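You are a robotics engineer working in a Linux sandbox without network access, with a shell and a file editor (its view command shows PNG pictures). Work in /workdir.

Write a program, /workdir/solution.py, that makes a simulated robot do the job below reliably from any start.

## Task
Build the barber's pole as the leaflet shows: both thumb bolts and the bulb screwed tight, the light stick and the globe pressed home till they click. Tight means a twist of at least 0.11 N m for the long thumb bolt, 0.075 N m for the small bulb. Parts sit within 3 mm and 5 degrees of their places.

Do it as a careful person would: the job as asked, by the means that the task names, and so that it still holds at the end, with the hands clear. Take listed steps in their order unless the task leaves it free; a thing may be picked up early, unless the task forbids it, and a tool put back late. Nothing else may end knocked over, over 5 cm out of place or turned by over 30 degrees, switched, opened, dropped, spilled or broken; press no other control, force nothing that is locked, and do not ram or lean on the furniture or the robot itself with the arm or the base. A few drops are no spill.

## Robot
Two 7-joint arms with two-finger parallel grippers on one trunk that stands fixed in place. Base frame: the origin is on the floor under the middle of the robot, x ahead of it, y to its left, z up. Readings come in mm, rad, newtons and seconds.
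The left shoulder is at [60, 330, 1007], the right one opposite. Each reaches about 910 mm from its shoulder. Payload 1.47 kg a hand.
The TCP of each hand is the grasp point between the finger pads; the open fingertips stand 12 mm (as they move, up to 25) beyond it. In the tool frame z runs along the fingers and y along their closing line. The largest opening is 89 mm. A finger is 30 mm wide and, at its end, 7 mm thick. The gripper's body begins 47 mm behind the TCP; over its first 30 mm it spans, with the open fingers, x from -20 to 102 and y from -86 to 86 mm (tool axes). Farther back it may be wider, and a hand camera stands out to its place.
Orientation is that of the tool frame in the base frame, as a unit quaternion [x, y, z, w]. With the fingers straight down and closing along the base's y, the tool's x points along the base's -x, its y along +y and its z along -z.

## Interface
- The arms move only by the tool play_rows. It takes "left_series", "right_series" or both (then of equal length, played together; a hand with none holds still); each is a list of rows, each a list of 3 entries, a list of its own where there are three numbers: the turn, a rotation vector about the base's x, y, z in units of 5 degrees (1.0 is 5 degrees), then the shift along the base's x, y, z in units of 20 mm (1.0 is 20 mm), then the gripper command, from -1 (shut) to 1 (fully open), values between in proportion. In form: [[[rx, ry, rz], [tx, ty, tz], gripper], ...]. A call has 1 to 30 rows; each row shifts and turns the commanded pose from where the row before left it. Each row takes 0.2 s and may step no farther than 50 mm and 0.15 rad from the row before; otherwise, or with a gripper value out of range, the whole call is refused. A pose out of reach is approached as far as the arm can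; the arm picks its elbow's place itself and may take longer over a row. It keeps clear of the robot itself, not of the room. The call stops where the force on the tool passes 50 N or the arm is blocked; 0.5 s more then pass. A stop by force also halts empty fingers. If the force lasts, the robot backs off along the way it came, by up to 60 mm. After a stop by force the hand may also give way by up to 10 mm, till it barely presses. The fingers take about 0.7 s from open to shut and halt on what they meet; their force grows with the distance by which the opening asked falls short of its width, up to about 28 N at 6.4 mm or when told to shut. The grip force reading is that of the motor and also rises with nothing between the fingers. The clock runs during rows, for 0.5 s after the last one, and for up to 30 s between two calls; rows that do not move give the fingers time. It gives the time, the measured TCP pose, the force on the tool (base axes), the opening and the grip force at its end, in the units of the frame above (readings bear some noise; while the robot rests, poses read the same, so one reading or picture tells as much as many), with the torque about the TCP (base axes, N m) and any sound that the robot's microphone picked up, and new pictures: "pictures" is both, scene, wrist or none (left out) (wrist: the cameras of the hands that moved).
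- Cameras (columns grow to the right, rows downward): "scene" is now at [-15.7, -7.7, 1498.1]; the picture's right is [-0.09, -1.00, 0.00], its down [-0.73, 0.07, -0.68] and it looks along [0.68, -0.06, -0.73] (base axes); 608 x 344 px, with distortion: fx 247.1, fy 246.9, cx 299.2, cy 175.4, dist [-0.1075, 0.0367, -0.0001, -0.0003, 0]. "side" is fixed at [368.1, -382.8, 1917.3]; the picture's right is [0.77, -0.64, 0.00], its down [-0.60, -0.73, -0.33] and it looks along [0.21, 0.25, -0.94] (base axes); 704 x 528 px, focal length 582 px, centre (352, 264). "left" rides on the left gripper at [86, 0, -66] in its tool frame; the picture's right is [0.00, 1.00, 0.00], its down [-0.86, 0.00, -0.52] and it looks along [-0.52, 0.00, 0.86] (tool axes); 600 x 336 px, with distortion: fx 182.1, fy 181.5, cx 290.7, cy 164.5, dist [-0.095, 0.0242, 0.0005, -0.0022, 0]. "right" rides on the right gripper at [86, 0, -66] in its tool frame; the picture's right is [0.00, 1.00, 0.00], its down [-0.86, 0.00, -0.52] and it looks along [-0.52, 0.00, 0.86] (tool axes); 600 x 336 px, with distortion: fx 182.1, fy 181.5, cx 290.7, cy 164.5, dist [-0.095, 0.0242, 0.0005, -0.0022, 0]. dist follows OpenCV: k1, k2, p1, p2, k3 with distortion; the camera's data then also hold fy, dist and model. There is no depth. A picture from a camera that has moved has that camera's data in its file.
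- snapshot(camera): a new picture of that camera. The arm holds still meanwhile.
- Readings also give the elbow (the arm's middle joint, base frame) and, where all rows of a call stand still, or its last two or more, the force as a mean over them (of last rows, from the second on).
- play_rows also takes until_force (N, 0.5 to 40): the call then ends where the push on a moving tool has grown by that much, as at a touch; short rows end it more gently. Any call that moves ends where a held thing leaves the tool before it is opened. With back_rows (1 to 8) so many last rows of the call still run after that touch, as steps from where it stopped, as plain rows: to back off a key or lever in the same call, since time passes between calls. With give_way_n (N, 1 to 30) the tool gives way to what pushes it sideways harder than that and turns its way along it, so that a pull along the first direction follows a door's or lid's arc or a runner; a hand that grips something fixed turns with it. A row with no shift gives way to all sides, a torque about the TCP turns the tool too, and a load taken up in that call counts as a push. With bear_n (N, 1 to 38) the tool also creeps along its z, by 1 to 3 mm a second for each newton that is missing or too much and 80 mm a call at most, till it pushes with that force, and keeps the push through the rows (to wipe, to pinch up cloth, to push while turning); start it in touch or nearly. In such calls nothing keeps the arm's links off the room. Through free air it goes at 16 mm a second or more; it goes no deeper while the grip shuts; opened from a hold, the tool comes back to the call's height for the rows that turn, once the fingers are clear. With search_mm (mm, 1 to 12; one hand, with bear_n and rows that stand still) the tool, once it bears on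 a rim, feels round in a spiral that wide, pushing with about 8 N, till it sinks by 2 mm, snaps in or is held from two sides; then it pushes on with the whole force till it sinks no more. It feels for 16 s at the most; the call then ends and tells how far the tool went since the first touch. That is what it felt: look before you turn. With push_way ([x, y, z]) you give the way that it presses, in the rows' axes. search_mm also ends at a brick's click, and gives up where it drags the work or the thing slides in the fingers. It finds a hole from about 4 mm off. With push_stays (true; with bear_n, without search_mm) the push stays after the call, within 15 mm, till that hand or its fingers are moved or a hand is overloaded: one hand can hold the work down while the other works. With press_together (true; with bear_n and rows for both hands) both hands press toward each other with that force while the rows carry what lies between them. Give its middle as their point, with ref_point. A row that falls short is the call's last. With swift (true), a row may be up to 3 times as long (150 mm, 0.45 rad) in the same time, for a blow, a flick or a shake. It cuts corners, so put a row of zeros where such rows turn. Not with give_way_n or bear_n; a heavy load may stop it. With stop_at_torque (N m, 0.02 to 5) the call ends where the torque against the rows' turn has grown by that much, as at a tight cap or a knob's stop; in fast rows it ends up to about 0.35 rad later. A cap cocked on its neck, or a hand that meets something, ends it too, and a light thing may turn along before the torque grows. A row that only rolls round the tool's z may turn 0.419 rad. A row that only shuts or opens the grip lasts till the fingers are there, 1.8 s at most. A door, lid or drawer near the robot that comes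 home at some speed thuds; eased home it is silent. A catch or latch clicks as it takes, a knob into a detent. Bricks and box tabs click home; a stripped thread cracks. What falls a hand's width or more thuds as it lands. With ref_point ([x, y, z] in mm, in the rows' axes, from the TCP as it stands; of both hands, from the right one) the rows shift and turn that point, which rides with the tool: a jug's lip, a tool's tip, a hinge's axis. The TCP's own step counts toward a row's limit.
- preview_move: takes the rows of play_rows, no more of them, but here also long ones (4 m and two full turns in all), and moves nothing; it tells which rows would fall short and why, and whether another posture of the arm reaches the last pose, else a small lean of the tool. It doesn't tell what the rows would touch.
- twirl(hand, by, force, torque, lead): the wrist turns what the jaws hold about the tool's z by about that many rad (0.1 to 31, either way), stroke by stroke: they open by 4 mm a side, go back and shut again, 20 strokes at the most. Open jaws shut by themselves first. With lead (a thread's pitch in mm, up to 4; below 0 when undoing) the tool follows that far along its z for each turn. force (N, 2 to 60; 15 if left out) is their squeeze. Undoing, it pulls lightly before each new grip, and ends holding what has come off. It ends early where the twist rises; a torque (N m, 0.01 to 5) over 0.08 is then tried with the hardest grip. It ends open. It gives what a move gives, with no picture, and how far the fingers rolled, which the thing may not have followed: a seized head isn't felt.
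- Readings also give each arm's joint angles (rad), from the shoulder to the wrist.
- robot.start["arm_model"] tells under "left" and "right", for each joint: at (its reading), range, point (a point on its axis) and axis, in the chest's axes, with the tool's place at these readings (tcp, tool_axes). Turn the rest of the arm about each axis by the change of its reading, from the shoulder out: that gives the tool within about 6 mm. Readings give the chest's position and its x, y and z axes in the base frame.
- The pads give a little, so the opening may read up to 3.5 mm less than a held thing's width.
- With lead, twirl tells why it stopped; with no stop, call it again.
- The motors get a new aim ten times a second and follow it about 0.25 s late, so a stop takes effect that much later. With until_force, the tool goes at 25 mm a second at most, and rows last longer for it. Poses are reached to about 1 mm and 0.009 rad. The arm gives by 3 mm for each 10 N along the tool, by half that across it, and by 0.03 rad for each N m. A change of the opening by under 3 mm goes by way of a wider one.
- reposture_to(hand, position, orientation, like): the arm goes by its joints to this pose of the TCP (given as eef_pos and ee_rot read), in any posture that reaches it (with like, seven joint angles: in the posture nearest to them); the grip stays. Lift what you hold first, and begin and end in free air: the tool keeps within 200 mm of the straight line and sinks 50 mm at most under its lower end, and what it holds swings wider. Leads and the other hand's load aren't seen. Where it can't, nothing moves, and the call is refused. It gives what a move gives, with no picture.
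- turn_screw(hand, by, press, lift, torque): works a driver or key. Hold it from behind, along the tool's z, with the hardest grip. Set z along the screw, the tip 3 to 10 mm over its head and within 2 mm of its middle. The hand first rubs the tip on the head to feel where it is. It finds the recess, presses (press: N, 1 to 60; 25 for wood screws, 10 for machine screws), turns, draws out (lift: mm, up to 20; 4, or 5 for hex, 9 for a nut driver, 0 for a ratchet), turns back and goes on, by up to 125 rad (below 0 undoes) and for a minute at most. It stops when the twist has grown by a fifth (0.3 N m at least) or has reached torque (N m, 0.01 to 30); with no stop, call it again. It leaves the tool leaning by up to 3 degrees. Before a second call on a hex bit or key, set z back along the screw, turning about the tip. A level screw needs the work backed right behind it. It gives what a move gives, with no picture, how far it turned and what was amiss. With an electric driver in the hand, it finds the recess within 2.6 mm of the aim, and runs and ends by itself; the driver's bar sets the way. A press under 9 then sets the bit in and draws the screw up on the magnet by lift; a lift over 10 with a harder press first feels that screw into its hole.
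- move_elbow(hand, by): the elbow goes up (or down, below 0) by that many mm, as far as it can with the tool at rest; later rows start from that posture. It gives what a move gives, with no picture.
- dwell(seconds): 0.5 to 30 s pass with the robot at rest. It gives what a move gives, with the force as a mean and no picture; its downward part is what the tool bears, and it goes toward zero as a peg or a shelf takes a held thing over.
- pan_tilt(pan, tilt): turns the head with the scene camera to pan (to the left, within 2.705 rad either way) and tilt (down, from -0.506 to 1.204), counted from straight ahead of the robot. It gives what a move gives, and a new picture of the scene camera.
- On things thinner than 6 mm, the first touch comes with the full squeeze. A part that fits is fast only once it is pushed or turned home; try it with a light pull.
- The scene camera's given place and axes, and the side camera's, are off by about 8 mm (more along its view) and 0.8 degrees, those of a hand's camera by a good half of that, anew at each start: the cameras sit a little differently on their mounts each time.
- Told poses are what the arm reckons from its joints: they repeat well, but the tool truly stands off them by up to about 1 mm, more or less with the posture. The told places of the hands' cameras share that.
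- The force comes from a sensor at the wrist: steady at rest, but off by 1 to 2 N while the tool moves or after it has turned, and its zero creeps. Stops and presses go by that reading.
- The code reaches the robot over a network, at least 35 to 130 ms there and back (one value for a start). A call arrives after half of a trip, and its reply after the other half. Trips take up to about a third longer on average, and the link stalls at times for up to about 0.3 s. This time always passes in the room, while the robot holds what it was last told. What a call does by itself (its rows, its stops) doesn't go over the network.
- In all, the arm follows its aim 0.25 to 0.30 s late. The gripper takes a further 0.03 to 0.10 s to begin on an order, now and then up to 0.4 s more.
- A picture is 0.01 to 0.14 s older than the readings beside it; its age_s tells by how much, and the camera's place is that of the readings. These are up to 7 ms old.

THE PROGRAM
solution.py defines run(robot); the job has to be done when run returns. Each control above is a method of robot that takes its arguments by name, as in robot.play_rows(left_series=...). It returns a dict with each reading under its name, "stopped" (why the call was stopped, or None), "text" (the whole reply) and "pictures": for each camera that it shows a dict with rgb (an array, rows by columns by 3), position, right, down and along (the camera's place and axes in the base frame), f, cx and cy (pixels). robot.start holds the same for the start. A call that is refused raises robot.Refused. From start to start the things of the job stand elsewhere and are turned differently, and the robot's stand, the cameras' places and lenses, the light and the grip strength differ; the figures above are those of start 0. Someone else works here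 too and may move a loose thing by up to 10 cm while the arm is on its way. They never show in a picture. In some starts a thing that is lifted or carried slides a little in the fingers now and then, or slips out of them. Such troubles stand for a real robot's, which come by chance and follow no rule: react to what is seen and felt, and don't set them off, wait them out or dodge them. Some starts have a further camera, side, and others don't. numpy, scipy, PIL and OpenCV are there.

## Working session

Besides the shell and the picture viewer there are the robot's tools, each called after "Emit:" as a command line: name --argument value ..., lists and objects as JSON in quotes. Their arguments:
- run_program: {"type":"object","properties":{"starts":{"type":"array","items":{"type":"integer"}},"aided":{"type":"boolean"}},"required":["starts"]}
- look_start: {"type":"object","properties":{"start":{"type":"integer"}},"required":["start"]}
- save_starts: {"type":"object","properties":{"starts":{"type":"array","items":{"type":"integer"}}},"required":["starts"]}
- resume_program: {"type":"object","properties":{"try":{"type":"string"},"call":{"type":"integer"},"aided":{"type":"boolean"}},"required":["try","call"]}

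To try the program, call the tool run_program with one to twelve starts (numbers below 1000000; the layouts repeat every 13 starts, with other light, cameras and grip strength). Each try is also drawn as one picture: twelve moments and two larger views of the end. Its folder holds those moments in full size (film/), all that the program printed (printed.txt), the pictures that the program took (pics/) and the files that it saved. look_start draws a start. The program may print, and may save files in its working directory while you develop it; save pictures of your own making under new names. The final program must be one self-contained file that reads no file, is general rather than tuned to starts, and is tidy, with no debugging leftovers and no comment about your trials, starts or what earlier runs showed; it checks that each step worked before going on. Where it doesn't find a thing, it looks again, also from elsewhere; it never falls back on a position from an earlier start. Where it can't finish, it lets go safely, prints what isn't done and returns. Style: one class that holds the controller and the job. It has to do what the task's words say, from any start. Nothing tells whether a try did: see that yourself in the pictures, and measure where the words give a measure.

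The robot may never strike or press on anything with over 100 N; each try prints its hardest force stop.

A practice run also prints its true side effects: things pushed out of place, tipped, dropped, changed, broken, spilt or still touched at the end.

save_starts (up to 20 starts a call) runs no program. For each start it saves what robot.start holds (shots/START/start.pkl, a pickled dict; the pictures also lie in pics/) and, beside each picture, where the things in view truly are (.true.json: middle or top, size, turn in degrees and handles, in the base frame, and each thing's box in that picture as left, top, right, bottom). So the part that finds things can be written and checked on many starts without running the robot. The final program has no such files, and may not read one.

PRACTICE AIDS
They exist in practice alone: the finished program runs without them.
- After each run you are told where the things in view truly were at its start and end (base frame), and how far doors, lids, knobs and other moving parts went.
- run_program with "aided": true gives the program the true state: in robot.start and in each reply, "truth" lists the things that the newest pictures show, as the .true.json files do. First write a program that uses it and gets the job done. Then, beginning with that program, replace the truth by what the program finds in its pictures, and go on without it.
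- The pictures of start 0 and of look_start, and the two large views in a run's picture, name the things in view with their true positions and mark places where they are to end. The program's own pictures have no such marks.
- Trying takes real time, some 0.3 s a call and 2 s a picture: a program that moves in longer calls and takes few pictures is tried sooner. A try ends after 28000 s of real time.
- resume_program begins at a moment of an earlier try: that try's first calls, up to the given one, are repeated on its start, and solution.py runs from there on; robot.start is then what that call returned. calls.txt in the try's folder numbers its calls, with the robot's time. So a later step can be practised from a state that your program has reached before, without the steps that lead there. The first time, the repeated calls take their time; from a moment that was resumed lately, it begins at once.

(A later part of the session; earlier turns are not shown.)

```bash
cd /workdir && cat m/30_edges.py m/40_survey.py
```

```text
    # ---------------------------------------------------------------- measuring in a picture

    def prepare(self, hand, picture, tool, gap):
        """A picture with its camera, its edges and a mask of what the gripper leaves free."""
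        rgb = picture['rgb'].astype(np.float32)
        image = cv2.GaussianBlur(rgb, (0, 0), 0.7) / float(np.percentile(rgb[:220], 70))
        told = (np.array(picture['position'], float), np.array([picture[k] for k in ('right', 'down', 'along')], float).T)
        view = SimpleNamespace(hand=hand, image=image, grain=grain(image, 3), lens=picture, told=told, tool=tool, gap=gap)
        free = np.zeros(image.shape[:2], np.float32)
        free[3:int(0.86 * len(free)), 3:-3] = 1
        inner, tip = gap / 2, fingertip(gap)
        sections = [(inner, inner + 7, tip, 15), (inner, inner + 13, tip - 36, 15),
                    (inner, inner + 36, tip - 58, 19), (12, 60, -78, 19)]
        for side, k in product((-1, 1), range(3)):
            corners = [(x, side * y, z) for near, far, z, half in sections[k:k + 2]
                       for y in (near, far) for x in (-half, half)]
            pixels = self.project(view, tool[0] + np.array(corners) @ tool[1].T)
            cv2.fillConvexPoly(free, cv2.convexHull(pixels.round().astype(np.int32)), 0)
        view.free = cv2.erode(free, np.ones((7, 7) if self.mount[hand].any() else (25, 25)))
        return view

    def camera(self, view):
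        return shifted(view.told, self.mount[view.hand])

    def project(self, view, points):
        eye, axes = self.camera(view)
        local = (points - eye) @ axes
        x, y = np.clip(np.moveaxis(local[..., :2] / np.maximum(local[..., 2:], 1), -1, 0), -5, 5)
        k1, k2, p1, p2, k3 = view.lens['dist']
        r2 = x * x + y * y
        radial = 1 + r2 * (k1 + r2 * (k2 + r2 * k3))
        u = view.lens['f'] * (x * radial + 2 * p1 * x * y + p2 * (r2 + 2 * x * x)) + view.lens['cx']
        v = view.lens['fy'] * (y * radial + 2 * p2 * x * y + p1 * (r2 + 2 * y * y)) + view.lens['cy']
        return np.stack([u, v], -1)

    def visible(self, view, shape, pose, behind=()):
        """The part of a shape's outline that is in the picture, and what share of the outline that is."""
        place, axes = pose
        points, ways = outline(shape, (self.camera(view)[0] - place) @ axes, behind)
        if not len(points):
            return points, ways, 0.0
        spots = place + points @ axes.T
        y = np.abs((spots - view.tool[0]) @ view.tool[1][:, 1])
        between_fingers = (y < view.gap / 2 + 4) & (norm((spots - view.tool[0])[:, :2]) < 36)
        seen = between_fingers | (sample(view.free, self.project(view, spots)[None])[0] > 0.9)
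        return points[seen], ways[seen], seen.mean()

    def trace(self, view, points, ways):
        """Pixels of edge points, and the picture's unit normals across the edges."""
        pixels = self.project(view, points)
        along = self.project(view, points + 0.5 * ways) - pixels
        return pixels, along[..., ::-1] * (1, -1) / (norm(along)[..., None] + 1e-9)

    def search(self, views, shape, pose, *grids, behind=(), inertia=0.004):
        """Try one grid of steps after the other. Gives the best pose and how well its edges match (1 at best)."""
        for steps in grids:
            place, axes = pose
            turns = (axes @ Rotation.from_rotvec(steps[:, 3:], degrees=True).as_matrix()).transpose(0, 2, 1)
            scores, weight = np.zeros(len(steps)), 0.05
            for view in views:
                points, ways, share = self.visible(view, shape, pose, behind)
                if share:
                    spots = (place + steps[:, :3] @ axes.T)[:, None] + points @ turns
                    pixels, normals = self.trace(view, spots, ways @ turns)
                    scores += share * (sample(view.grain, pixels) * doubled(normals)).sum(2).mean(1)
                    weight += share
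            best = (scores / weight - inertia * norm(steps * (1, 1, 1, 3, 3, 0))).argmax()
            pose = shifted(pose, steps[best])
        return pose, scores[best] / weight

    def edge_marks(self, view, shape, pose, behind=()):
        """For each point of the outline: the nearest edge in the picture, its normal and a weight."""
        points, ways, share = self.visible(view, shape, pose, behind)
        if not share:
            return points, np.zeros((0, 2)), np.zeros((0, 2)), np.zeros(0)
        pixels, normals = self.trace(view, pose[0] + points @ pose[1].T, ways @ pose[1].T)
        across = np.arange(-2.5, 2.6, 0.125)
        path = pixels[:, None] + across[:, None] * normals[:, None]
        slope = norm(sum(side / 2 * sample(view.image, path + side * normals[:, None], cv2.INTER_CUBIC) for side in (-1, 1)))
        slope = cv2.GaussianBlur(slope, (13, 1), 2.5)
        crest = np.zeros(slope.shape, bool)
        crest[:, 2:-2] = (slope[:, 2:-2] >= slope[:, 1:-3]) & (slope[:, 2:-2] >= slope[:, 3:-1])
        best = (crest * slope * np.exp(-0.5 * across ** 2)).argmax(1)
        strength = (crest * slope)[np.arange(len(best)), best]
        return points, pixels + across[best, None] * normals, normals, strength ** 2 / (strength ** 2 + 0.025 ** 2)

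    def misses(self, view, marks, pose):
        """Weighted pixel errors of edge marks, with far ones damped."""
        points, pixels, normals, weights = marks
        miss = ((self.project(view, pose[0] + points @ pose[1].T) - pixels) * normals).sum(1)
        return weights * np.sign(miss) * np.sqrt(np.log1p((miss / 0.5) ** 2))

    def refine(self, views, shape, pose, doubt, behind=()):
        """Fit the pose to the edges; doubt gives its six uncertainties."""
        def errors(step, marks):
            return np.concatenate([step] + [self.misses(v, m, shifted(pose, step * doubt)) for v, m in zip(views, marks)])

        step = np.zeros(6)
        for _ in range(3):
            marks = [self.edge_marks(view, shape, shifted(pose, step * doubt), behind) for view in views]
            step = least_squares(errors, step, args=(marks,), max_nfev=8).x
        return shifted(pose, step * doubt)

    def measure(self, view, name, pose, grids, doubt, behind=()):
        """A part's pose and score after a search and a fit; turns are about its top, which is seen best."""
        top = height_of(name) * np.eye(6)[2]
        shape, behind = shape_of(name, z=-top[2]), displaced(behind, 0, 0, -top[2])
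        pose, score = self.search([view], shape, shifted(pose, top), *grids, behind=behind)
        return shifted(self.refine([view], shape, pose, doubt, behind), -top), score

    def fit_mount(self, hand, views, base, height_doubt):
        """Find how the hand's camera really sits, and where the base is, from several views of the base."""
        shape, doubt = SHAPES['base'], np.array([4, 4, 6, 0.5, 0.5, 0.5])
        marks = []
        for view in views:
            pose, _ = self.search([view], shape, base, grid(x=(18, 1.5), y=(18, 1.5), z=(12, 6)),
                                  grid(x=(2, 1), y=(2, 1), z=(6, 3), c=(4, 2)))
            marks.append(self.edge_marks(view, shape, self.refine([view], shape, pose, (3, 3, 3, 1, 1, 2))))

        def posed(values):
            return shifted(base, np.r_[values[6:9] * (1, 1, height_doubt / 10), 0, 0, values[9]])

        def errors(values):
            self.mount[hand] = values[:6] * doubt
            return np.concatenate([values[:6], values[8:9]] + [self.misses(v, m, posed(values)) for v, m in zip(views, marks)])

        values = least_squares(errors, np.zeros(10)).x
        errors(values)
        marks = [self.edge_marks(view, shape, posed(values)) for view in views]
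        values = least_squares(errors, values).x
        errors(values)
        return posed(values)

    # ---------------------------------------------------------------- finding things on the table

    @staticmethod
    def chart(views, corners):
        """A map of the table that takes in these corners, to be filled from these views."""
        spans = zip(np.min(corners, 0)[:2], np.max(corners, 0)[:2])
        knots = np.dstack(np.meshgrid(*(np.arange(*span, 4 * CELL) for span in spans)))
        return SimpleNamespace(views=views, corners=corners, layers={}, knots=knots, cells=cv2.resize(knots, None, fx=4, fy=4))

    def flatten(self, chart, view, z):
        """A view as if all of it lay at height z, and how much each cell of that counts."""
        points = np.dstack([chart.knots, np.full(chart.knots.shape[:2], z)])
        sight = self.camera(view)[0] - points
        pixels, steep = (cv2.resize(np.float32(table), None, fx=4, fy=4)
                         for table in (self.project(view, points), (sight[..., 2] / norm(sight)).clip(0) ** 4))
        return sample(view.image, pixels), sample(view.free, pixels) * steep

    def layer(self, chart, z):
        """The edges on which the views agree at height z."""
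        if z not in chart.layers:
            total, weight = 0.0, 0.15
            for view in chart.views:
                image, counts = self.flatten(chart, view, z)
                total, weight = total + grain(image) * counts[..., None], weight + counts[..., None]
            chart.layers[z] = np.float32(total / weight)
        return chart.layers[z]

    def tint(self, views, name, pose):
        """How well the colour at this pose suits the thing, from 0 to 1."""
        if name not in TINTS:
            return 1.0
        radius, height, *hue, brightness = TINTS[name]
        circle = np.array([turn(UP, angle) @ X for angle in range(0, 360, 20)])
        spots = pose[0] + (radius * circle + height * UP) @ pose[1].T
        around = pose[0] + (1.7 * max(solid[5] for solid in SHAPES[name]) + 15) * circle
        colours = []
        for view in views:
            inner, outer = self.project(view, np.array([[spots], [around]]))
            if sample(view.free, inner).min() > 0.9:
                colours.append(np.log(sample(view.image, inner)[0].mean(0) + 0.03)
                               - np.log(np.percentile(sample(view.image, outer)[0], 60, axis=0) + 0.03))
        if not colours:
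            return 0.0
        red, green, blue = np.median([colour - colour[1] * np.array([1, 0, 1]) for colour in colours], axis=0)
        off = norm((red, blue) - np.outer(np.linspace(0.6, 1.7, 12), hue)).min() / (0.05 + 0.3 * norm(hue))
        return float(np.exp(-0.5 * (off ** 2 + (max(0, abs(green - brightness) - 0.3) / 0.5) ** 2)))

    def scan(self, chart, name, stances, before=None):
        """Scores and poses of a thing on a chart, best first; what an earlier chart shows too doesn't count."""
        shape = shape_of(name)
        if name == 'rack':
            shape += [solid for part, spot in RACKED.items() if part not in self.fitted for solid in shape_of(part, *spot)]
        best = np.zeros(chart.cells.shape[:2], np.float32)
        which = np.zeros(best.shape, int)
        for number, (height, axes) in enumerate(stances):
            points, ways = (part @ axes.T for part in outline(shape, 5000 * axes[2], pitch=0.0005))
            points, ways = points[abs(ways[:, 2]) < 0.5], ways[abs(ways[:, 2]) < 0.5]
            spots = (points[:, :2] / CELL).round().astype(int)
            reach = np.abs(spots).max()
            levels = self.table + 5 * ((points[:, 2] + height) / 5).round()
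            score = 0.0
            for z in np.unique(levels):
                kernel = np.zeros((2 * reach + 1, 2 * reach + 1, 2), np.float32)
                np.add.at(kernel, tuple(spots[levels == z, ::-1].T + reach), -doubled(ways[levels == z]) / len(points))
                layer = self.layer(chart, z) - (self.layer(before, z) if before else 0)
                score += sum(cv2.filter2D(layer[..., k], -1, kernel[..., k], borderType=cv2.BORDER_CONSTANT) for k in (0, 1))
            which[score > best] = number
            best = np.maximum(best, score)
        for x, y, top, radius in self.obstacles(but=name):
            if not before or top > self.table + 20:
                best[norm(chart.cells - (x, y)) < radius + (-5 if before else 5)] = 0
        if name != 'base':
            best[self.in_base_axes(chart.cells)[..., 0] < -TABLE_BEFORE_BASE] = 0
        found = []
        for _ in range(8):
            cell = np.unravel_index(best.argmax(), best.shape)
            height, axes = stances[which[cell]]
            place = np.r_[chart.cells[cell], self.table + height]
            views = self.nearest_views(chart, place)
            steps = flat_steps(axes, grid(x=(3, 1.5), y=(3, 1.5), c=(3 * (len(stances) > 1), 1)))
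            pose, score = self.search(views, shape, (place, axes), steps)
            if before:
                score -= max(0, self.search(self.nearest_views(before, place), shape, pose, grid())[1])
            found.append((score * (self.tint(views, name, pose) if upright(pose) else 1), pose))
            best[norm(chart.cells - place[:2]) < 25] = 0
        return sorted(found, key=lambda item: -item[0])

    @staticmethod
    def nearest_views(chart, place):
        return sorted(chart.views, key=lambda view: norm(view.told[0] - place))[:6]

    @staticmethod
    def standing(name, yaw):
        """The stances (height of the foot, axes) of an upright thing whose back is roughly toward yaw."""
        yaws = np.arange(-90, 90, 5) if name in ('base', 'rack', 'crown') else [0]
        return [(0.0, turn(UP, yaw + more)) for more in yaws]

    @staticmethod
    def lying(name):
        """The stances of a fallen part."""
        if kind_of(name) not in FALLEN:
            return []
        tilt, height = FALLEN[kind_of(name)]
        yaws = range(0, 180 if kind_of(name) in REVERSIBLE else 360, 3 if height_of(name) > 100 else 8)
        return [(height, turn(UP, yaw) @ turn(Y, tilt)) for yaw in yaws]

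    def find_clutter(self, chart):
        """Map the leaflet, and other coloured things on the table, such as another job's board, as obstacles."""
        total, weight = 0.0, 0.05
        for view in chart.views:
            image, counts = self.flatten(chart, view, self.table + 10)
            warmth = np.log((image[..., 0] + 0.05) / (image[..., 2] + 0.05))
            if (counts > 0.3).any():
                total, weight = total + counts * (warmth - np.median(warmth[counts > 0.3]) > 0.2), weight + counts
        warm = np.float32(total / weight > 0.3)
        warm[self.in_base_axes(chart.cells)[..., 0] > 90] = 0
        for x, y, _, radius in self.obstacles():
            warm[norm(chart.cells - (x, y)) < radius + 30] = 0
        warm = cv2.dilate(cv2.blur(warm, (41, 41)), np.ones((9, 9))) > 0.55
        self.clutter = [(x, y, self.table + 170, 20) for x, y in chart.cells[::8, ::8][warm[::8, ::8]]]
        stances = [(0.0, self.things['base'][1] @ turn(UP, yaw) @ turn(Y, -60)) for yaw in range(-36, 37, 2)]
        place, axes = self.scan(chart, 'leaflet', stances)[0][1]
        self.clutter += [(*(place + axes @ (x, y, -10)), 22) for x in range(80, 340, 48) for y in range(-195, 200, 39)]

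    def in_base_axes(self, spots):
        place, axes = self.things['base']
        return (spots - place[:2]) @ axes[:2, :2]

    def by_base(self, *offset):
        place, axes = self.things['base']
        return place + axes @ offset

    def find_base(self):
        for rise, yaw in ((0, 0), (80, -35), (80, 35)):
            found = []
            for self.hand in HANDS:
                ahead = self.arms[self.hand].shoulder + (450, 0, 80 + rise)
                self.rise(self.table + 215)
                self.shift((ahead - self.tool()[0]) * (0.7, 0.3, 0))
                self.rise(self.table + 320)
                self.grip(FULLY_OPEN)
                self.swing_to((ahead, tool_axes(yaw, 25)))
                chart = self.chart([self.look()], self.tool()[0] + [(-300, -500, 0), (450, 500, 0)])
                found.append(self.scan(chart, 'base', self.standing('base', 0))[0])
            score, pose = max(found, key=lambda item: item[0])
            if score > 0.21:
                self.things['base'] = pose
                views = self.look_from(pose[0] + (-80, 0, 370)) + self.look_from(pose[0] + (0, 0, 370))
                chart = self.chart(views, [pose[0] - 120, pose[0] + 120])
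                score, self.things['base'] = self.scan(chart, 'base', self.standing('base', 0))[0] if views else (0, pose)
                if score > 0.15:
                    return
        raise RuntimeError('the base is not to be seen')

    def survey(self, height=360, ahead=0):
        """A chart of the table around the base."""
        spots = [(0, -330), (-130, -280), (-10, -150), (-130, -80), (-130, 80), (-10, 150), (-130, 280), (0, 380)]
        eyes = [self.by_base(x + ahead, y, height) for x, y in spots]
        eyes.sort(key=lambda eye: self.nearest_hand(eye) != self.hand)
        views = [view for eye in eyes for view in self.look_from(eye)]
        corners = [self.by_base(x, y, 0) for x in (-230, 300) for y in (-560, 660)]
        return self.chart(views, self.first_chart.corners if self.first_chart else corners)

    def map_rack(self, pose):
        self.things['rack'] = pose
        for name in RACKED.keys() - self.fitted.keys():
            self.things[name] = chain(pose, (np.array(RACKED[name]), np.eye(3)))

    def find_everything(self):
        """Find the base, learn from it how the cameras sit, and map the parts."""
        self.find_base()
        hands = [hand for hand in HANDS if self.distance(hand, self.things['base'][0]) < 820]
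        views = {}
        for hand in sorted(hands, key=lambda hand: hand != self.hand):
            views[hand] = [view for roll in (-70, 0, 70)
                           for view in self.look_from(self.by_base(-20, 0, 320), hand, roll=roll, lean=22)]
            views[hand] += self.look_from(self.by_base(0, 0, 330), hand, lean=50)
            self.things['base'] = self.fit_mount(hand, views[hand], self.things['base'], 1.0)
        for height, ahead in ((360, 0), (420, 50), (340, -40)):
            chart = self.survey(height, ahead)
            self.first_chart = self.first_chart or chart
            for name in [name for name in TINTS if name not in self.things]:
                score, pose = self.scan(chart, name, self.standing(name, heading(self.things['base'][1][:, 0])))[0]
                if score > 0.28:
                    self.things[name] = pose
                if name == 'rack':
                    self.find_clutter(chart)
            if len(self.things) == len(TINTS):
                break
        else:
            raise RuntimeError('not to be seen: ' + ', '.join(name for name in TINTS if name not in self.things))
        self.map_rack(self.things['rack'])
        for hand in sorted(hands, key=lambda hand: hand != self.hand):
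            for yaw, lean in ((-45, 31), (45, 31), (0, 31), (0, 55)):
                views[hand] += (self.look_from(self.by_base(0, 0, 210), hand, yaw, lean=lean)
                                or self.look_from(self.by_base(0, 0, 260), hand, yaw, lean=lean))
            self.things['base'] = self.fit_mount(hand, views[hand], self.things['base'], 5.0)
        self.table = self.things['base'][0][2]
```

```bash
cd /workdir && sed -n 1,270p m/50_job.py
```

```text
    def examine(self, name, pose):
        """Look closely where a part may be. Gives its pose and score."""
        middle = height_of(name) / 2 * np.eye(6)[2]
        shape, pose = shape_of(name, z=-middle[2]), shifted(pose, middle)
        hand = self.nearest_hand(pose[0])
        over = np.r_[pose[0][:2], max(self.table + 240, self.headroom(pose[0], pose[0]) + 150)]
        back = np.clip((self.distance(hand, pose[0]) - 430) / 2, -60, 70)
        views = [view for x, y in ((back / 2, -100), (back + 70, 0), (back / 2, 100), (back - 40, 0))
                 for view in self.look_from(over - turn(UP, self.bearing(hand, over)) @ (x, y, 0), hand, y / 3)]
        turns = 0 if upright(pose) and name not in TURNED else 200 / max(height_of(name), 50)
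        grids = [flat_steps(pose[1], size * grid(x=(4, 1), y=(4, 1), c=(2 * turns, turns / 2 or 1))) for size in (1, 0.2)]
        resting = self.search(views, shape, pose, *grids)
        if not upright(pose):
            grids = [size * steps for size in (1, 0.4, 0.15)
                     for steps in (grid(x=(24, 2), y=(4, 1), b=(24, 2)), grid(y=(3, 1), z=(10, 1), a=(5, 1)))]
            propped = self.search(views, shape, resting[0], *grids, inertia=0.0005)
            resting = propped if propped[1] > resting[1] + 0.06 else resting
        self.note('examine', name, resting[1], shifted(resting[0], -middle))
        return shifted(resting[0], -middle), resting[1]

    def whereabouts(self, name, height, ahead):
        """Where a missing part may be: wherever the table looks changed."""
        chart = self.survey(height, ahead)
        score, rack = self.scan(chart, 'rack', self.standing('rack', heading(self.things['rack'][1][:, 0])))[0]
        if score > 0.3 and norm(rack[0] - self.things['rack'][0]) > 5:
            self.map_rack(rack)
            if name in RACKED:
                yield self.things.pop(name)
        found = self.scan(chart, name, self.standing(name, 0) + self.lying(name), self.first_chart)
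        yield from (pose for score, pose in found[:4] if score > 0.08)

    def relocate(self, name, last):
        """Find a part that was moved or has fallen; last is where it may still be, if anywhere."""
        self.things.pop(name, None)
        best = self.examine(name, last) if last else (None, 0)
        for height, ahead in ((360, 0), (420, 50), (340, -40)):
            guesses = self.whereabouts(name, height, ahead)
            while best[1] < 0.38 and (guess := next(guesses, None)):
                best = max(best, self.examine(name, guess), key=lambda found: found[1])
            if best[1] > 0.26:
                self.things[name] = best[0]
                return
        raise RuntimeError(f'the {name} is not to be seen')

    # ---------------------------------------------------------------- choosing a grasp

    @staticmethod
    def grasp(name, yaw, lean, depth):
        """The tool's pose in the part's own axes, with the part's axis this far from the fingertips."""
        step, axes = STEPS[name], tool_axes(yaw, lean)
        overhang = depth * abs(axes[2, 2]) + 15 * abs(axes[2, 0]) + 1
        return max(step.hold, step.low + overhang) * UP - (fingertip(step.width) - depth) * axes[:, 2], axes

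    def seat(self, name, height=None):
        """The part's pose on the pole, or over that with its foot at this height on the base."""
        x, y, z = STEPS[name].seat
        return self.by_base(x, y, height or z), self.things['base'][1]

    @staticmethod
    def lookout(name, over):
        """From the tool's pose over the mouth: a pose further back, from which the camera sees the mouth."""
        way = over[1][:, 2] * (1, 1, 0)
        return moved(over, 22 * UP - (45 + STEPS[name].opening / 4) * way / norm(way))

    def hangs_free(self, name, grasp):
        """Whether the part keeps clear of the pole between the lookout and the mouth."""
        mouth = self.seat(name, STEPS[name].mouth)
        over, pole = chain(mouth, grasp), np.array(posts(self.pole(), self.things['base']))
        way = np.linspace(mouth[0], mouth[0] + self.lookout(name, over)[0] - over[0], 8)
        tall = pole[pole[:, 2] > mouth[0][2] + 15]
        return (norm(way[:, None, :2] - tall[:, :2]) - tall[:, 3]).min(initial=99) > shape_of(name)[0][5] + 7

    def rate(self, name, hand, obstacles, gap, part, grasp, *more):
        """What it costs to bring the hand to a part in this pose, or None where there is no room for it."""
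        pose = chain(part, grasp)
        askew = abs(wrap(heading(pose[1][:, 2]) - self.bearing(hand, pose[0]))) * norm(pose[1][:2, 2])
        room = min(self.clearance(each, gap, obstacles) for each in (pose, *more)) if askew < 50 else 0
        if room < 0.5:
            return None
        lifted = raised(pose, self.cruise_height()) if upright(part) else moved(pose, 90 * UP)
        cost = (askew / 20) ** 2 + np.interp(room, (0, 3, 14), (13, 4, 0)) + max(0, 270 - self.wrist_room(hand, pose)) / 10
        return SimpleNamespace(cost=cost, reached=cache(lambda: self.reaches(hand, pose, lifted, *more)))

    def options(self, name, part, hand, lean, spot, obstacles):
        """All ways to take the part from this pose, with this hand and lean, to a spot on the table or to its seat."""
        step = STEPS[name]
        yaws = [180 * (lean < 0)] if name == 'plate' else range(0, 360, 10)
        resting = yaws if upright(part) else [180 * (lean < 0)]
        for depth in [17] if upright(part) else [17, 13, 10, 7, 5, 3, 0]:
            grasps = {yaw: self.grasp(name, yaw, lean, depth) for yaw in yaws}
            takes = {yaw: self.rate(name, hand, obstacles, step.opening, part, grasps[yaw]) for yaw in resting}
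            if any(takes.values()):
                break
        else:
            return []
        if spot:
            puts = {yaw: self.rate(name, hand, obstacles, step.width + 4, spot, grasps[yaw]) for yaw in resting}
        else:
            spot, mouth = self.seat(name, step.seat[2] + step.fall), self.seat(name, step.mouth)
            puts = {yaw: self.rate(name, hand, obstacles, step.width + 4, spot, grasp, self.lookout(name, chain(mouth, grasp)))
                    for yaw, grasp in grasps.items() if self.hangs_free(name, grasp)}
        far = max(self.distance(hand, part[0]), self.distance(hand, spot[0]))
        cost = abs(lean - step.lean) / 8 + (far + self.distance(hand, part[0])) / 200 + 30 / (depth + 2)
        return [SimpleNamespace(cost=cost + takes[take].cost + puts[put].cost, hand=hand, part=part, spot=None,
                                take=grasps[take], put=grasps[put], ends=(takes[take], puts[put]))
                for take, put in product(takes, puts)
                if takes[take] and puts[put] and (name != 'crown' or (take - put) % 180 == 0)]

    def best_way(self, name, part, spot=None):
        """The best way to bring a part from this pose to a spot on the table or to its seat, if there is one."""
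        parts, obstacles = [part], self.obstacles(but=name)
        if upright(part):
            leans = range(-20, 70, 5) if spot else (60, 65) if name in FROM_THE_SIDE else range(10, 70, 5)
        else:
            leans = [*range(-90, -40, 5), *range(45, 95, 5)] if spot else range(60 if name in FROM_THE_SIDE else 30, 95, 5)
            if kind_of(name) in REVERSIBLE:
                parts.append(chain(part, (height_of(name) * UP, turn(X, 180))))
        hands = [hand for hand in HANDS if self.mount[hand].any()]
        options = [option for choice in product(parts, hands, leans) for option in self.options(name, *choice, spot, obstacles)]
        options.sort(key=lambda option: option.cost)
        return next((option for option in options if all(end.reached() for end in option.ends)), None)

    def free_spots(self, name, pose):
        """Poses on the open table for a part that stands or lies as in this pose, the most open first."""
        tilt, height = (0, 0) if pose[1][2, 2] > 0.7 else FALLEN[kind_of(name)]
        axes, others = self.things['base'][1] @ turn(Y, tilt), self.obstacles(but=name)

        def room(spot):
            own = np.array(posts(shape_of(name), spot))[:, None]
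            return (norm(own[..., :2] - others[:, :2]) - own[..., 3] - others[:, 3]).min()

        spots = [(self.by_base(x, y, height), axes) for x in (-140, -70, 0) for y in range(-280, 281, 70)]
        return sorted((spot for spot in spots if room(spot) > 25), key=room, reverse=True)

    def plan(self, name):
        """The best way to fit a part; where there is none, to set it down where it can be taken better."""
        plan, least = self.best_way(name, self.things[name]), np.inf
        for spot in [] if plan else self.free_spots(name, self.things[name])[:12]:
            onward = self.best_way(name, spot)
            there = onward and self.best_way(name, self.things[name], spot)
            if there and there.cost + onward.cost < least:
                plan, plan.spot, least = there, spot, there.cost + onward.cost
        if not plan:
            raise RuntimeError(f'there is no way to take the {name}')
        self.things[name] = plan.part
        return plan

    # ---------------------------------------------------------------- taking a part

    def sight(self, view, name, reach, limit=1):
        """Measure a part where it rests, within reach of where it is thought to be. Gives its pose and score."""
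        standing = upright(self.things[name])
        freedom = np.multiply((1, 1, 0, 0, 0, name == 'crown') if standing else (0, 1, 1, 0.5, 0, 0), limit)
        rack = shape_of('rack', *np.negative(RACKED[name])) if name in RACKED and standing else ()
        grids = [np.unique(grid(x=shift, y=shift, z=shift, a=swing, c=swing) * freedom, axis=0)
                 for shift, swing in (((reach, 1), (3, 3)), ((0.5, 0.5), (3, 1)))]
        return self.measure(view, name, self.things[name], grids, freedom * (1, 1, 1, 2, 0, 3), rack)

    def confirm(self, name, reach):
        """See that a part still stands where it is thought to be, and note its exact place."""
        pose, score = self.sight(self.look(), name, reach)
        self.note('sight', name, score, pose)
        if score < (0.25 if upright(pose) else 0.15):
            raise LookupError(f'the {name} is not where it was')
        self.things[name] = pose

    def take(self, name, plan):
        step, standing = STEPS[name], upright(self.things[name])

        def grasp(above=0):
            return moved(chain(self.things[name], plan.take), above * UP)

        self.travel(plan.hand, grasp(55))
        self.grip(max(step.opening, 60 * standing))
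        self.approach(grasp(55))
        self.confirm(name, 12 if standing else 5)
        self.grip(step.opening)
        self.move(grasp(30), until_force=4)
        if not self.move(grasp(), pace=4, until_force=4):
            self.shift(0.7 * UP)
        self.confirm(name, 3)
        if norm(grasp()[0] - self.tool()[0]) > 5:
            raise LookupError(f'the {name} is not between the fingers')
        self.grip(0)
        if abs(self.gap() + 1.5 - step.width) > 4.5:
            if self.gap() < 3:
                del self.things[name]
            self.grip(step.opening)
            raise LookupError(f'the fingers did not close on the {name}')
        view = self.look()
        place, axes = relative(view.tool, shifted(self.things[name], step.hold * np.eye(6)[2]))
        if name != 'globe':
            axes = turn(np.cross(Y, axes[:, 2]), np.degrees(axes[1, 2])) @ axes
        self.things[name] = chain(view.tool, (place * (1, 0, 1) - step.hold * axes[:, 2], axes))
        pose = self.sight(view, name, 2, self.freedom(name))[0]
        self.note('hold', name, 0, pose)
        self.held = SimpleNamespace(name=name, pose=relative(view.tool, pose), stand=self.things.pop(name))
        off_middle = np.clip(self.held.pose[0][1], -1.5, 1.5) / 2
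        self.mount[self.hand][0] -= off_middle
        self.held.pose = moved(self.held.pose, -off_middle * Y)

    @staticmethod
    def freedom(name):
        """The steps of a held part that the camera can tell; it sees the plate only edge on."""
        return np.array([1, name != 'plate', name != 'plate', 0, 0, name == 'crown'])

    def check_hold(self, view):
        """Measure how the part sits in the fingers; it counts as slid only where that fits clearly better."""
        name, freedom = self.held.name, self.freedom(self.held.name)
        level = turn(UP, 90 - heading(self.tool()[1][:, 1])) @ self.load()[1]
        near, far = (flat_steps(level, steps * freedom) for steps in (
            grid(x=(1, 0.5), y=(1, 0.5)), grid(x=(4, 0.5), z=(16, 1)) - (0, 0, 11, 0, 0, 0)))
        still, score = self.measure(view, name, self.load(), [near], freedom * (1, 1, 0, 0, 0, 2))
        slid, better = self.measure(view, name, still, [far], freedom * (1, 1, 2, 0, 0, 2))
        self.held.pose = relative(self.tool(), slid if better > score + 0.07 else still)
        self.note('hold', name, score, self.load())

    # ---------------------------------------------------------------- fitting a part

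    def sight_pole(self, view, behind=()):
        """Measure where the pole stands now."""
        pose, score = self.search([view], self.pole(), self.things['base'], grid(x=(9, 1), y=(9, 1)),
                                  grid(x=(1, 0.5), y=(1, 0.5), c=(6, 1.5)), behind=behind)
        self.note('pole', 'base', score, pose, self.pole(), behind)
        self.things['base'] = self.refine([view], self.pole(), pose, (1, 1, 0, 0, 0, 1), behind)

    def aim(self, name):
        """The tool's pose that holds the part's foot just at its mouth, from a picture of both."""
        step = STEPS[name]
        view = self.look()
        self.check_hold(view)
        behind = shape_of(name, *relative(self.things['base'], self.load())[0])[:2]
        self.sight_pole(view, behind)
        reach = 50 if name == 'crown' else 5
        mouth = [solid for solid in self.pole()
                 if abs(solid[4] - step.mouth) < 11 and norm(np.subtract(solid[1:3], step.seat[:2])) < reach]
        frame = self.refine([view], mouth, self.things['base'], (0.6, 0.6, 0, 0, 0, name == 'crown'), self.pole() + behind)
        self.note('mouth', 'base', 0, frame, mouth, self.pole() + behind)
        target = chain(frame, (np.r_[step.seat[:2], step.mouth], np.eye(3)))
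        axes = self.load()[1]
        swing = np.degrees(np.cross(axes[:, 2], UP))
        if name in TURNED:
            swing[2] = wrap(heading(target[1][:, 0]) - heading(axes[:, 0]), 180)
        axes = turn(swing, 1) @ self.tool()[1]
        return target[0] - axes @ self.held.pose[0], axes

    def low_way(self, goal, bow):
        """Stations (x, y, z, yaw) that take the held part just over what is in the way, this far beside the straight line."""
        (place, axes), name = self.tool(), self.held.name
        share, radius = np.linspace(0, 1, 40), radius_of(name)
        yaws = share * (wrap(self.bearing(self.hand, goal[0]) - self.bearing(self.hand, place))
                        + self.wrist_roll(self.hand, goal) - self.wrist_roll(self.hand, self.tool()))
        aside = bow * turn(UP, heading(goal[0] - place)) @ Y
        places = np.linspace(place, goal[0], 40) + np.outer(np.interp(share, (0, 0.2, 0.8, 1), (0, 1, 1, 0)), aside)
        balls = np.vstack([gripper_balls(STEPS[name].width), np.r_[self.held.pose[0] + (radius - 14) * axes[2], radius]])
        obstacles = self.obstacles()
        floors = np.array([self.floor((spot, turn(UP, yaw) @ axes), balls, obstacles) for spot, yaw in zip(places, yaws)])
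        floors[-1] = max(floors[-1], goal[0][2])
        places[:, 2] = (floors - 2 * (norm(places[:, None, :2] - places[:, :2]) - 10).clip(0)).max(1)
        return np.vstack([np.r_[place, 0], np.c_[places, yaws]])

    def risk(self, way):
        """What a way risks should the part slip: the longer, the higher and the nearer to the table's edge, the more."""
        near_edge = (60 - TABLE_BEFORE_BASE - self.in_base_axes(way[:, :2])[:, 0]).clip(0)
        reach = norm(way[:, :2] - self.arms[self.hand].shoulder[:2])
        awkward = abs(reach - reach.clip(min(*reach[[0, -1]], 520), max(*reach[[0, -1]], 700)))
        return norm(np.diff(way[:, :3], axis=0)) @ (40 + (way[:, 2] - way[0, 2]).clip(0) + 3 * near_edge + 3 * awkward)[1:]

    def carry(self, goal):
```

```bash
cd /workdir && sed -n 270,520p m/50_job.py; cat dev.py
```

```text
    def carry(self, goal):
        """Bring the held part to this pose of the tool: low and gently, unless it has to be turned upright."""
        if upright(self.load()):
            way = min((self.low_way(goal, bow) for bow in range(-120, 121, 40)), key=self.risk)
            length = np.r_[0, norm(np.diff(way, axis=0) * (1, 1, 1, 2)).cumsum()]
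            marks = np.linspace(0, length[-1], int(length[-1] / 12) + 2)
            rows = [self.row(step[:3], step[3] * UP) for step in np.diff([np.interp(marks, length, axis) for axis in way.T]).T]
            if not all(self.play(rows[first:first + 30]) for first in range(0, len(rows), 30)):
                raise LookupError('the way is not free')
        else:
            high = self.headroom(self.tool()[0], goal[0]) + norm(self.held.pose[0]) + 80
            self.shift(60 * UP, pace=12)
            self.move(self.aloft(self.tool(), high))
            self.hover(goal, high)
        self.approach(goal)

    def foot_height(self):
        return self.load()[0][2] - self.things['base'][0][2]

    def lower(self, depth, force=3, **options):
        """Lower the held part till it touches. Gives how far it went."""
        before = self.foot_height()
        while self.shift(-min(depth - (before - self.foot_height()), 110) * UP, pace=4, until_force=force, **options):
            if before - self.foot_height() > depth - 2:
                break
        return before - self.foot_height()

    def clicked(self):
        return 'snap' in self.sounds or 'click' in self.sounds

    def feel_in(self, name, over):
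        """Bring the part down from over its mouth; where it catches, try a little to each side."""
        step = STEPS[name]
        home = step.seat[2] + step.fall
        beyond = 0 if step.fall else 6
        self.move(moved(over, 20 * UP), until_force=5)
        for height in (14, 9, 4):
            if not self.shift((over[0] + height * UP - self.tool()[0]) * (0.5, 0.5, 1), until_force=3):
                break
        else:
            self.lower(self.foot_height() - home + beyond)
        for _ in range(5):
            if step.fall and home + step.slack < self.foot_height() < step.mouth - 5:
                self.lower(self.foot_height() - home, 4, give_way_n=1)
            place, caught = self.tool()[0], self.foot_height()
            if self.clicked() or caught < home + step.slack:
                return True
            nearly, walls = caught < home + 5, []
            spots = [(1.1, angle) for angle in (0, 180, 60, 240, 120, 300)]
            for radius, angle in spots + [(2.2, angle) for angle in range(0, 360, 36) if not nearly] + [(0, 0)]:
                aside = radius * turn(UP, heading(over[1][:, 2]) + angle) @ X
                self.shift(2.5 * UP)
                self.shift((place + aside - self.tool()[0]) * (1, 1, 0))
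                walls.append(-aside @ self.now[f'{self.hand}_force'])
                self.lower(self.foot_height() - home + beyond)
                if self.clicked() or self.foot_height() < caught - 2:
                    break
            else:
                self.note('walls', name, np.mean(walls), self.load())
                return nearly or (np.mean(walls) > 2 and not step.fall)
        return False

    def press_home(self):
        """Press harder and harder till the part clicks."""
        for force in (6, 10, 15, 20, 26):
            if not self.clicked():
                self.shift(-12 * UP, pace=1, until_force=force)
        return self.clicked()

    def let_go(self):
        name, self.held = self.held.name, None
        self.grip(STEPS[name].width + 4)
        self.shift(45 * UP, pace=8)

    def inspect(self, name):
        """See from the side that a part has come to rest on its seat."""
        seat = self.seat(name)[0]
        eye = np.r_[seat[:2], max(self.table + 290, seat[2] + height_of(name) + 130)]
        leans = (50, 35) if self.distance(self.hand, seat) > 600 else (25,)
        views = (view for rise, yaw, lean in product((0, 50), (0, -35, 35), leans) for view in self.look_from(
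            eye + turn(UP, self.bearing(self.hand, seat) + yaw) @ (-2.6 * lean, 0, rise), self.hand, yaw, lean=lean))
        view = next(views, None) or self.look()
        self.sight_pole(view, shape_of(name, *STEPS[name].seat))
        behind = displaced(self.pole(), *np.negative(STEPS[name].seat))
        grids = [grid(y=(2, 0.5), z=(20, 0.5)) + (0, 0, 18, 0, 0, 0)]
        pose, score = self.measure(view, name, self.seat(name), grids, (0.3, 0.3, 2, 0.3, 0.3, 0), behind)
        self.note('seat', name, score, pose, None, behind)
        return pose, score > (0.27 if name in ('crown', 'tube') else 0.36) and pose[0][2] - self.seat(name)[0][2] < 4.5

    def put(self, name, plan):
        """Bring the held part to its seat and let it go."""
        self.carry(self.lookout(name, chain(self.seat(name, STEPS[name].mouth), plan.put)))
        for _ in range(3):
            over = self.aim(name)
            if self.feel_in(name, over) and (name not in CLICKING or self.press_home()):
                return self.let_go()
            self.rise(over[0][2] + 22, pace=8)
            self.approach(self.lookout(name, over))
        raise LookupError(f'the {name} does not go into its place')

    def way_out(self):
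        """A pose of the tool that sets the held part on the open table, or else where it came from."""
        name, (place, axes) = self.held.name, self.load()
        grasp = relative(self.load(), self.tool())
        for spot, _ in self.free_spots(name, self.load()) if upright(self.load()) else []:
            pose = spot, turn(UP, self.bearing(self.hand, spot) - self.bearing(self.hand, place)) @ axes
            end = self.rate(name, self.hand, self.obstacles(), STEPS[name].opening, pose, grasp)
            if end and end.cost < 8 and end.reached():
                return chain(pose, grasp)
        return chain(self.held.stand, grasp)

    def set_down(self, pose=None):
        """Set down what is held, with the tool in this pose if one is given."""
        if self.held:
            with suppress(LookupError):
                self.carry(moved(pose or self.way_out(), 70 * UP))
                self.lower(72)
                self.things[self.held.name] = self.load()
                self.let_go()

    def fit(self, name):
        """Take one part to its place on the pole, also where it gets moved or dropped on the way."""
        for _ in range(8):
            plan, self.sounds = self.plan(name), ''
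            try:
                self.take(name, plan)
                if plan.spot:
                    self.set_down(chain(plan.spot, plan.put))
                else:
                    self.put(name, plan)
            except LookupError as trouble:
                print(trouble)
                self.set_down()
            if self.held:
                break
            last = self.things.get(name)
            if norm((self.tool()[0] - self.seat(name)[0])[:2]) < 35:
                last, seated = self.inspect(name)
                if seated and (name not in CLICKING or self.clicked()):
                    self.things.pop(name, None)
                    self.fitted[name] = STEPS[name].seat
                    return
            self.relocate(name, last)
        raise RuntimeError(f'the {name} could not be fitted')

    # ---------------------------------------------------------------- screwing

    def roll(self, degrees, gap):
        """Set the fingers, then turn about the tool's own axis; clockwise from above is positive."""
        self.jaws[self.hand] = gap
        count = int(abs(degrees) // 23) + 1
        self.play([self.row()] + [self.row(swing=self.tool()[1][:, 2] * degrees / count)] * count)

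    def twist(self, axis):
        """The torque against a clockwise turn about the upright line through axis."""
        lever = np.cross(self.tool()[0] - axis, self.now[f'{self.hand}_force']) / 1000
        return self.now[f'{self.hand}_torque'][2] + lever[2]

    def screw(self, name):
        """Spin the part down with a light grip that slips at the end, then tighten it with a hard one."""
        thread, width = THREADS[name], STEPS[name].width
        tips = self.fitted[name][2] + thread.tips
        hand = self.nearest_hand(self.seat(name)[0])

        def station(axis, lean):
            axes = tool_axes(self.bearing(hand, axis), lean)
            return axis + 6 * UP - (fingertip(width) - 6) * axes[:, 2], axes

        axis = self.seat(name, tips)[0]
        lean = next((lean for lean in range(20) if self.reaches(hand, moved(station(axis, lean), 12 * UP))), 20)
        above = moved(station(axis, 30), 55 * UP)
        self.travel(hand, above)
        self.grip(width + 26)
        self.move(above)
        view = self.look()
        self.sight_pole(view)
        head = shape_of(name, *self.fitted[name])[1:]
        frame, score = self.search([view], head, self.things['base'], grid(x=(3, 0.5), y=(3, 0.5)))
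        self.note('head', 'base', score, frame, head)
        axis = chain(frame, (np.r_[self.fitted[name][:2], tips], UP))[0]
        self.grip(width + 10)
        self.move(moved(station(axis, lean), 20 * UP))
        self.move(station(axis, lean), pace=8)
        for degrees in (-90, -47):
            self.jaws[hand] = width - 2.5
            self.play([self.row()] * 4, give_way_n=1)
            self.roll(degrees, width + 8)
        strokes = int(thread.turns * 360 / 274) + 1
        for _ in range(5):
            for stroke in range(strokes):
                self.roll(274, width - 3)
                self.roll(-274 if stroke < strokes - 1 else -155, width + 8)
            slack = self.twist(axis)
            self.grip(0)
            turned = 0
            while turned < 24 and self.twist(axis) - slack < 1.45 * thread.tight:
                self.shift((0, 0, 0), -2 * UP)
                turned += 2
            if self.twist(axis) - slack > 1.2 * thread.tight:
                break
            self.roll(-119 - turned, width + 8)
            strokes = 1
        else:
            self.grip(width + 8)
            raise RuntimeError(f'the {name} does not come tight')
        self.grip(width + 8)
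        self.shift(20 * UP, pace=8)
        self.move(above)
        self.fitted[name] = np.subtract(self.fitted[name], thread.sink * UP)
        self.tightened.append(name)

    # ---------------------------------------------------------------- the job

    def build(self):
        self.find_everything()
        for name in STEPS:
            self.fit(name)
            if name in THREADS and name != 'bolt 1':
                for part in THREADS:
                    if part in self.fitted and part not in self.tightened:
                        self.screw(part)

    def run(self):
        try:
            self.build()
        except (RuntimeError, LookupError, self.robot.Refused) as trouble:
            steps = [f'fit the {name}' for name in STEPS if name not in self.fitted]
            steps += [f'tighten the {name}' for name in THREADS if name not in self.tightened]
            print(f'Stopped: {trouble}. Not done:', ', '.join(steps))
            self.set_down()
            if self.held:
                self.lower(300)
                self.let_go()
        self.park()

    def note(self, *a): pass


def run(robot):
    PoleBuilder(robot).run()


import pickle,time,traceback
np.set_printoptions(precision=1,suppress=True,linewidth=200)
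NAMES={'base':'pole base','ring':'drive ring','stick':'light stick','drum':'striped drum','bush':'top bush','tube':'clear tube','collar':'brass collar','pillar':'hollow pillar','crown':'pole crown','bolt':'long thumb bolt','bulb':'small bulb','globe':'white globe','plate':'name plate'}
LIMIT=1300; WATCH=False; DROPS=False
class Dev(PoleBuilder):
    def __init__(s,robot):
        s.f=open('log.txt','w'); s.rec=[]; s.n=0; s.notes=[]; s.truth=[]; s.last={}; s.states={}; s.cur=''; s.pecks={}; s.shelf=(999,0)
        super().__init__(robot)
    def log(s,*a): print(f"[{s.n} {s.now['t']:.0f}]",*a,file=s.f,flush=True)
    def tr(s,name,p):
        T=[t for t in s.truth if t['name']==NAMES.get(name.split()[0])]
        if not T: return ''
        t=min(T,key=lambda t:norm(np.array(t['centre'][:2])-p[:2]))
        return f"T{np.r_[t['centre'][:2],t['foot_top_z'][0]]-p} y{t['yaw']+90:.0f} t{t['tilt']}" if t['tilt']<20 else f"C{t['centre']} y{t['yaw']:.0f} t{t['tilt']}"
    def watch(s,o):
        if 'truth' not in o: return
        s.truth=o['truth']
        for t in s.truth:
            if t['name'] in('hollow pillar','long thumb bolt') or t['name'] not in NAMES.values(): continue
            c=np.array(t['centre']); l=s.last.get(t['name']); s.last[t['name']]=c
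            if l is not None and norm(c-l)>2.5 and not (s.held and NAMES[s.held.name.split()[0]]==t['name']): s.log('  MOVED',t['name'],l,c,'tilt',t['tilt'],'tcp',s.tool()[0])
    def call(s,control,**k):
        s.n+=1; held=s.held
        if s.n>LIMIT: raise SystemError('limit')
        try: super().call(control,**k)
        except s.robot.Refused as e: s.log('REFUSED',control,e); raise
        finally:
            o=s.now; h=s.hand; s.watch(o)
            if 'base' in s.things:
                e=relative(s.things['base'],(np.array(o['right_elbow']),np.eye(3)))[0]; s.shelf=min(s.shelf,(int(norm(np.maximum(e-(-527,-466,390),0))),s.n))
            if o.get('heard'): s.log('  HEARD',o['heard'])
            if 'until_force' in k: s.pecks[s.cur]=s.pecks.get(s.cur,0)+1
            s.log('   .',h[0],control[:4],{a:b for a,b in k.items() if a in('until_force','give_way_n')} or '',s.tool()[0],'F',np.array(o[h+'_force']),'Tz',o[h+'_torque'][2],'gap',s.gap(),o[h+'_finger_force'],'j3',o[h+'_joint angles'][2],f"foot {relative(s.things['base'],s.load())[0]} {s.tr(s.held.name,s.load()[0])}" if s.held else '',('STOP' if 'until_force' in k else 'HARD '+o['stopped'][:150]) if o['stopped'] else '')
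    def look(s):
        s.n+=1; o=s.robot.snapshot(camera=s.hand); s.watch(o); p=o['pictures'][s.hand]
        if WATCH:
            if not s.rec: s.robot.pan_tilt(pan=-2.1,tilt=0.7)
            q=s.robot.snapshot(camera='scene'); g=cv2.blur(q['pictures']['scene']['rgb'][185:290,225:420].astype('f4'),(5,5)); g/=g.mean(); s.g0=getattr(s,'g0',g); s.log('WATCH',round(float(abs(g-s.g0).mean()),2))
        s.rec.append(dict(label=f'{s.n} {s.cur}',hand=s.hand,pose=s.tool(),gap=s.gap(),pic=p,truth=s.truth,mount=s.mount[s.hand].copy(),notes=[]))
        return s.prepare(s.hand,p,s.tool(),s.gap())
    def note(s,tag,name,score,pose,shape=None,behind=()):
        s.log(tag,name,f'dz {pose[0][2]-s.seat(name)[0][2]:.1f}' if tag=='seat' else '',f'{score:.2f}',pose[0],'tilt',np.degrees(pose[1][:2,2]),f'yaw {heading(pose[1][:,0]):.1f}',s.tr(name,pose[0]))
        if tag=='examine': s.log('    mid',pose[0]+height_of(name)/2*pose[1][:,2],f'az {heading(pose[1][:,2]):.0f} tilt {np.degrees(np.arccos(min(1,pose[1][2,2]))):.1f}')
        s.rec[-1]['notes'].append((tag,name,score,pose,shape or shape_of(name),behind))
    def scan(s,chart,name,*a):
        t=time.time(); R=super().scan(chart,name,*a); r=R[0]; s.log('scan',name,f'{r[0]:.2f}',r[1][0],r[1][1][:,2],f'yaw {heading(r[1][1][:,0]):.0f}',s.tr(name,r[1][0]),f'2nd {R[1][0]:.2f} {time.time()-t:.1f}s'); return R
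    def fit_mount(s,h,V,*a):
        r=super().fit_mount(h,V,*a); s.log('mount',h,len(V),s.mount[h],r[0],f'{heading(r[1][:,0]):.1f}'); return r
    def save(s,key):
        s.states[key]=(s.n,pickle.dumps({k:getattr(s,k) for k in('mount','jaws','hand','table','things','clutter','fitted','tightened')}))
    def plan(s,name):
        s.cur=name; s.save(name); t=time.time(); r=super().plan(name); s.log('PLAN',name,r.hand,f'lean {np.degrees(np.arccos(-r.put[1][2,2])):.0f}',f"take {heading((s.things[name][1]@r.take[1])[:,2]):.0f} put {heading(r.put[1][:,2]):.0f} {time.time()-t:.1f}s",r.spot and r.spot[0]); return r
    def carry(s,goal):
        n=s.held.name; s.rng=getattr(s,'rng',None) or np.random.default_rng(int(abs(s.mount['right'][0])*1e4)); s.dr=getattr(s,'dr',[])
        if DROPS and n not in s.dr and s.rng.random()<DROPS: s.dr.append(n); s.fuse=int(s.rng.uniform(4,30))
        s.top=0; super().carry(goal); s.fuse=0
    fuse=0
    def play(s,rows,**k):
        if s.fuse:
            n=s.held.name; f=min(s.fuse,len(rows)-1); s.fuse=0; s.jaws[s.hand]=STEPS[n].width+3; s.things[n]=s.held.stand; s.held=None
            super().play(rows[:f]+[[a,b,s.row()[2]] for a,b,c in rows[f:f+3]]); s.log('DROP',n,f); raise LookupError('d '+n)
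        return super().play(rows,**k)
    broken=False
    def fit(s,name):
        if not DROPS: return super().fit(name)
        s.tries=0
        try: super().fit(name); s.log('RESULT ok',name,s.tries)
        except (RuntimeError,StopIteration) as e:
            s.log('RESULT',name,repr(e),s.tries); s.broken=True
            if s.held: s.let_go()
            s.things.pop(name,None); s.first_chart=s.survey()
    def take(s,name,plan):
        s.tries=getattr(s,'tries',0)+1
        if DROPS and s.tries>3: raise RuntimeError('too many')
        super().take(name,plan)
    def feel_in(s,name,over):
        if s.broken: s.set_down(); raise StopIteration
        return super().feel_in(name,over)
    def examine(s,name,pose):
        k=len(s.rec); r=super().examine(name,pose)
        if len(s.rec)>k: s.rec[-1]['exam']=(name,pose,len(s.rec)-k,s.table,dict(s.things),dict(s.fitted))
        return r
    def survey(s,*a):
        k=len(s.rec); r=super().survey(*a); s.save('x'); s.rec[-1]['survey']=(s.cur,len(s.rec)-k,s.states['x'][1],r.corners); return r
    def screw(s,name):
        if DROPS: s.tightened.append(name); return
        s.cur='screw '+name; s.save(s.cur); s.log('SCREW',name); super().screw(name)
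def run(robot):
    b=Dev(robot)
    try: b.run(); print('end',{k:v for k,v in b.pecks.items() if v>12})
    except Exception as e: traceback.print_exc(file=b.f); print('FAILED',b.cur,repr(e)[:150])
    b.log('shelf',b.shelf); b.f.close(); pickle.dump(b.rec,open('rec.pkl','wb')); pickle.dump(b.states,open('states.pkl','wb'))
```

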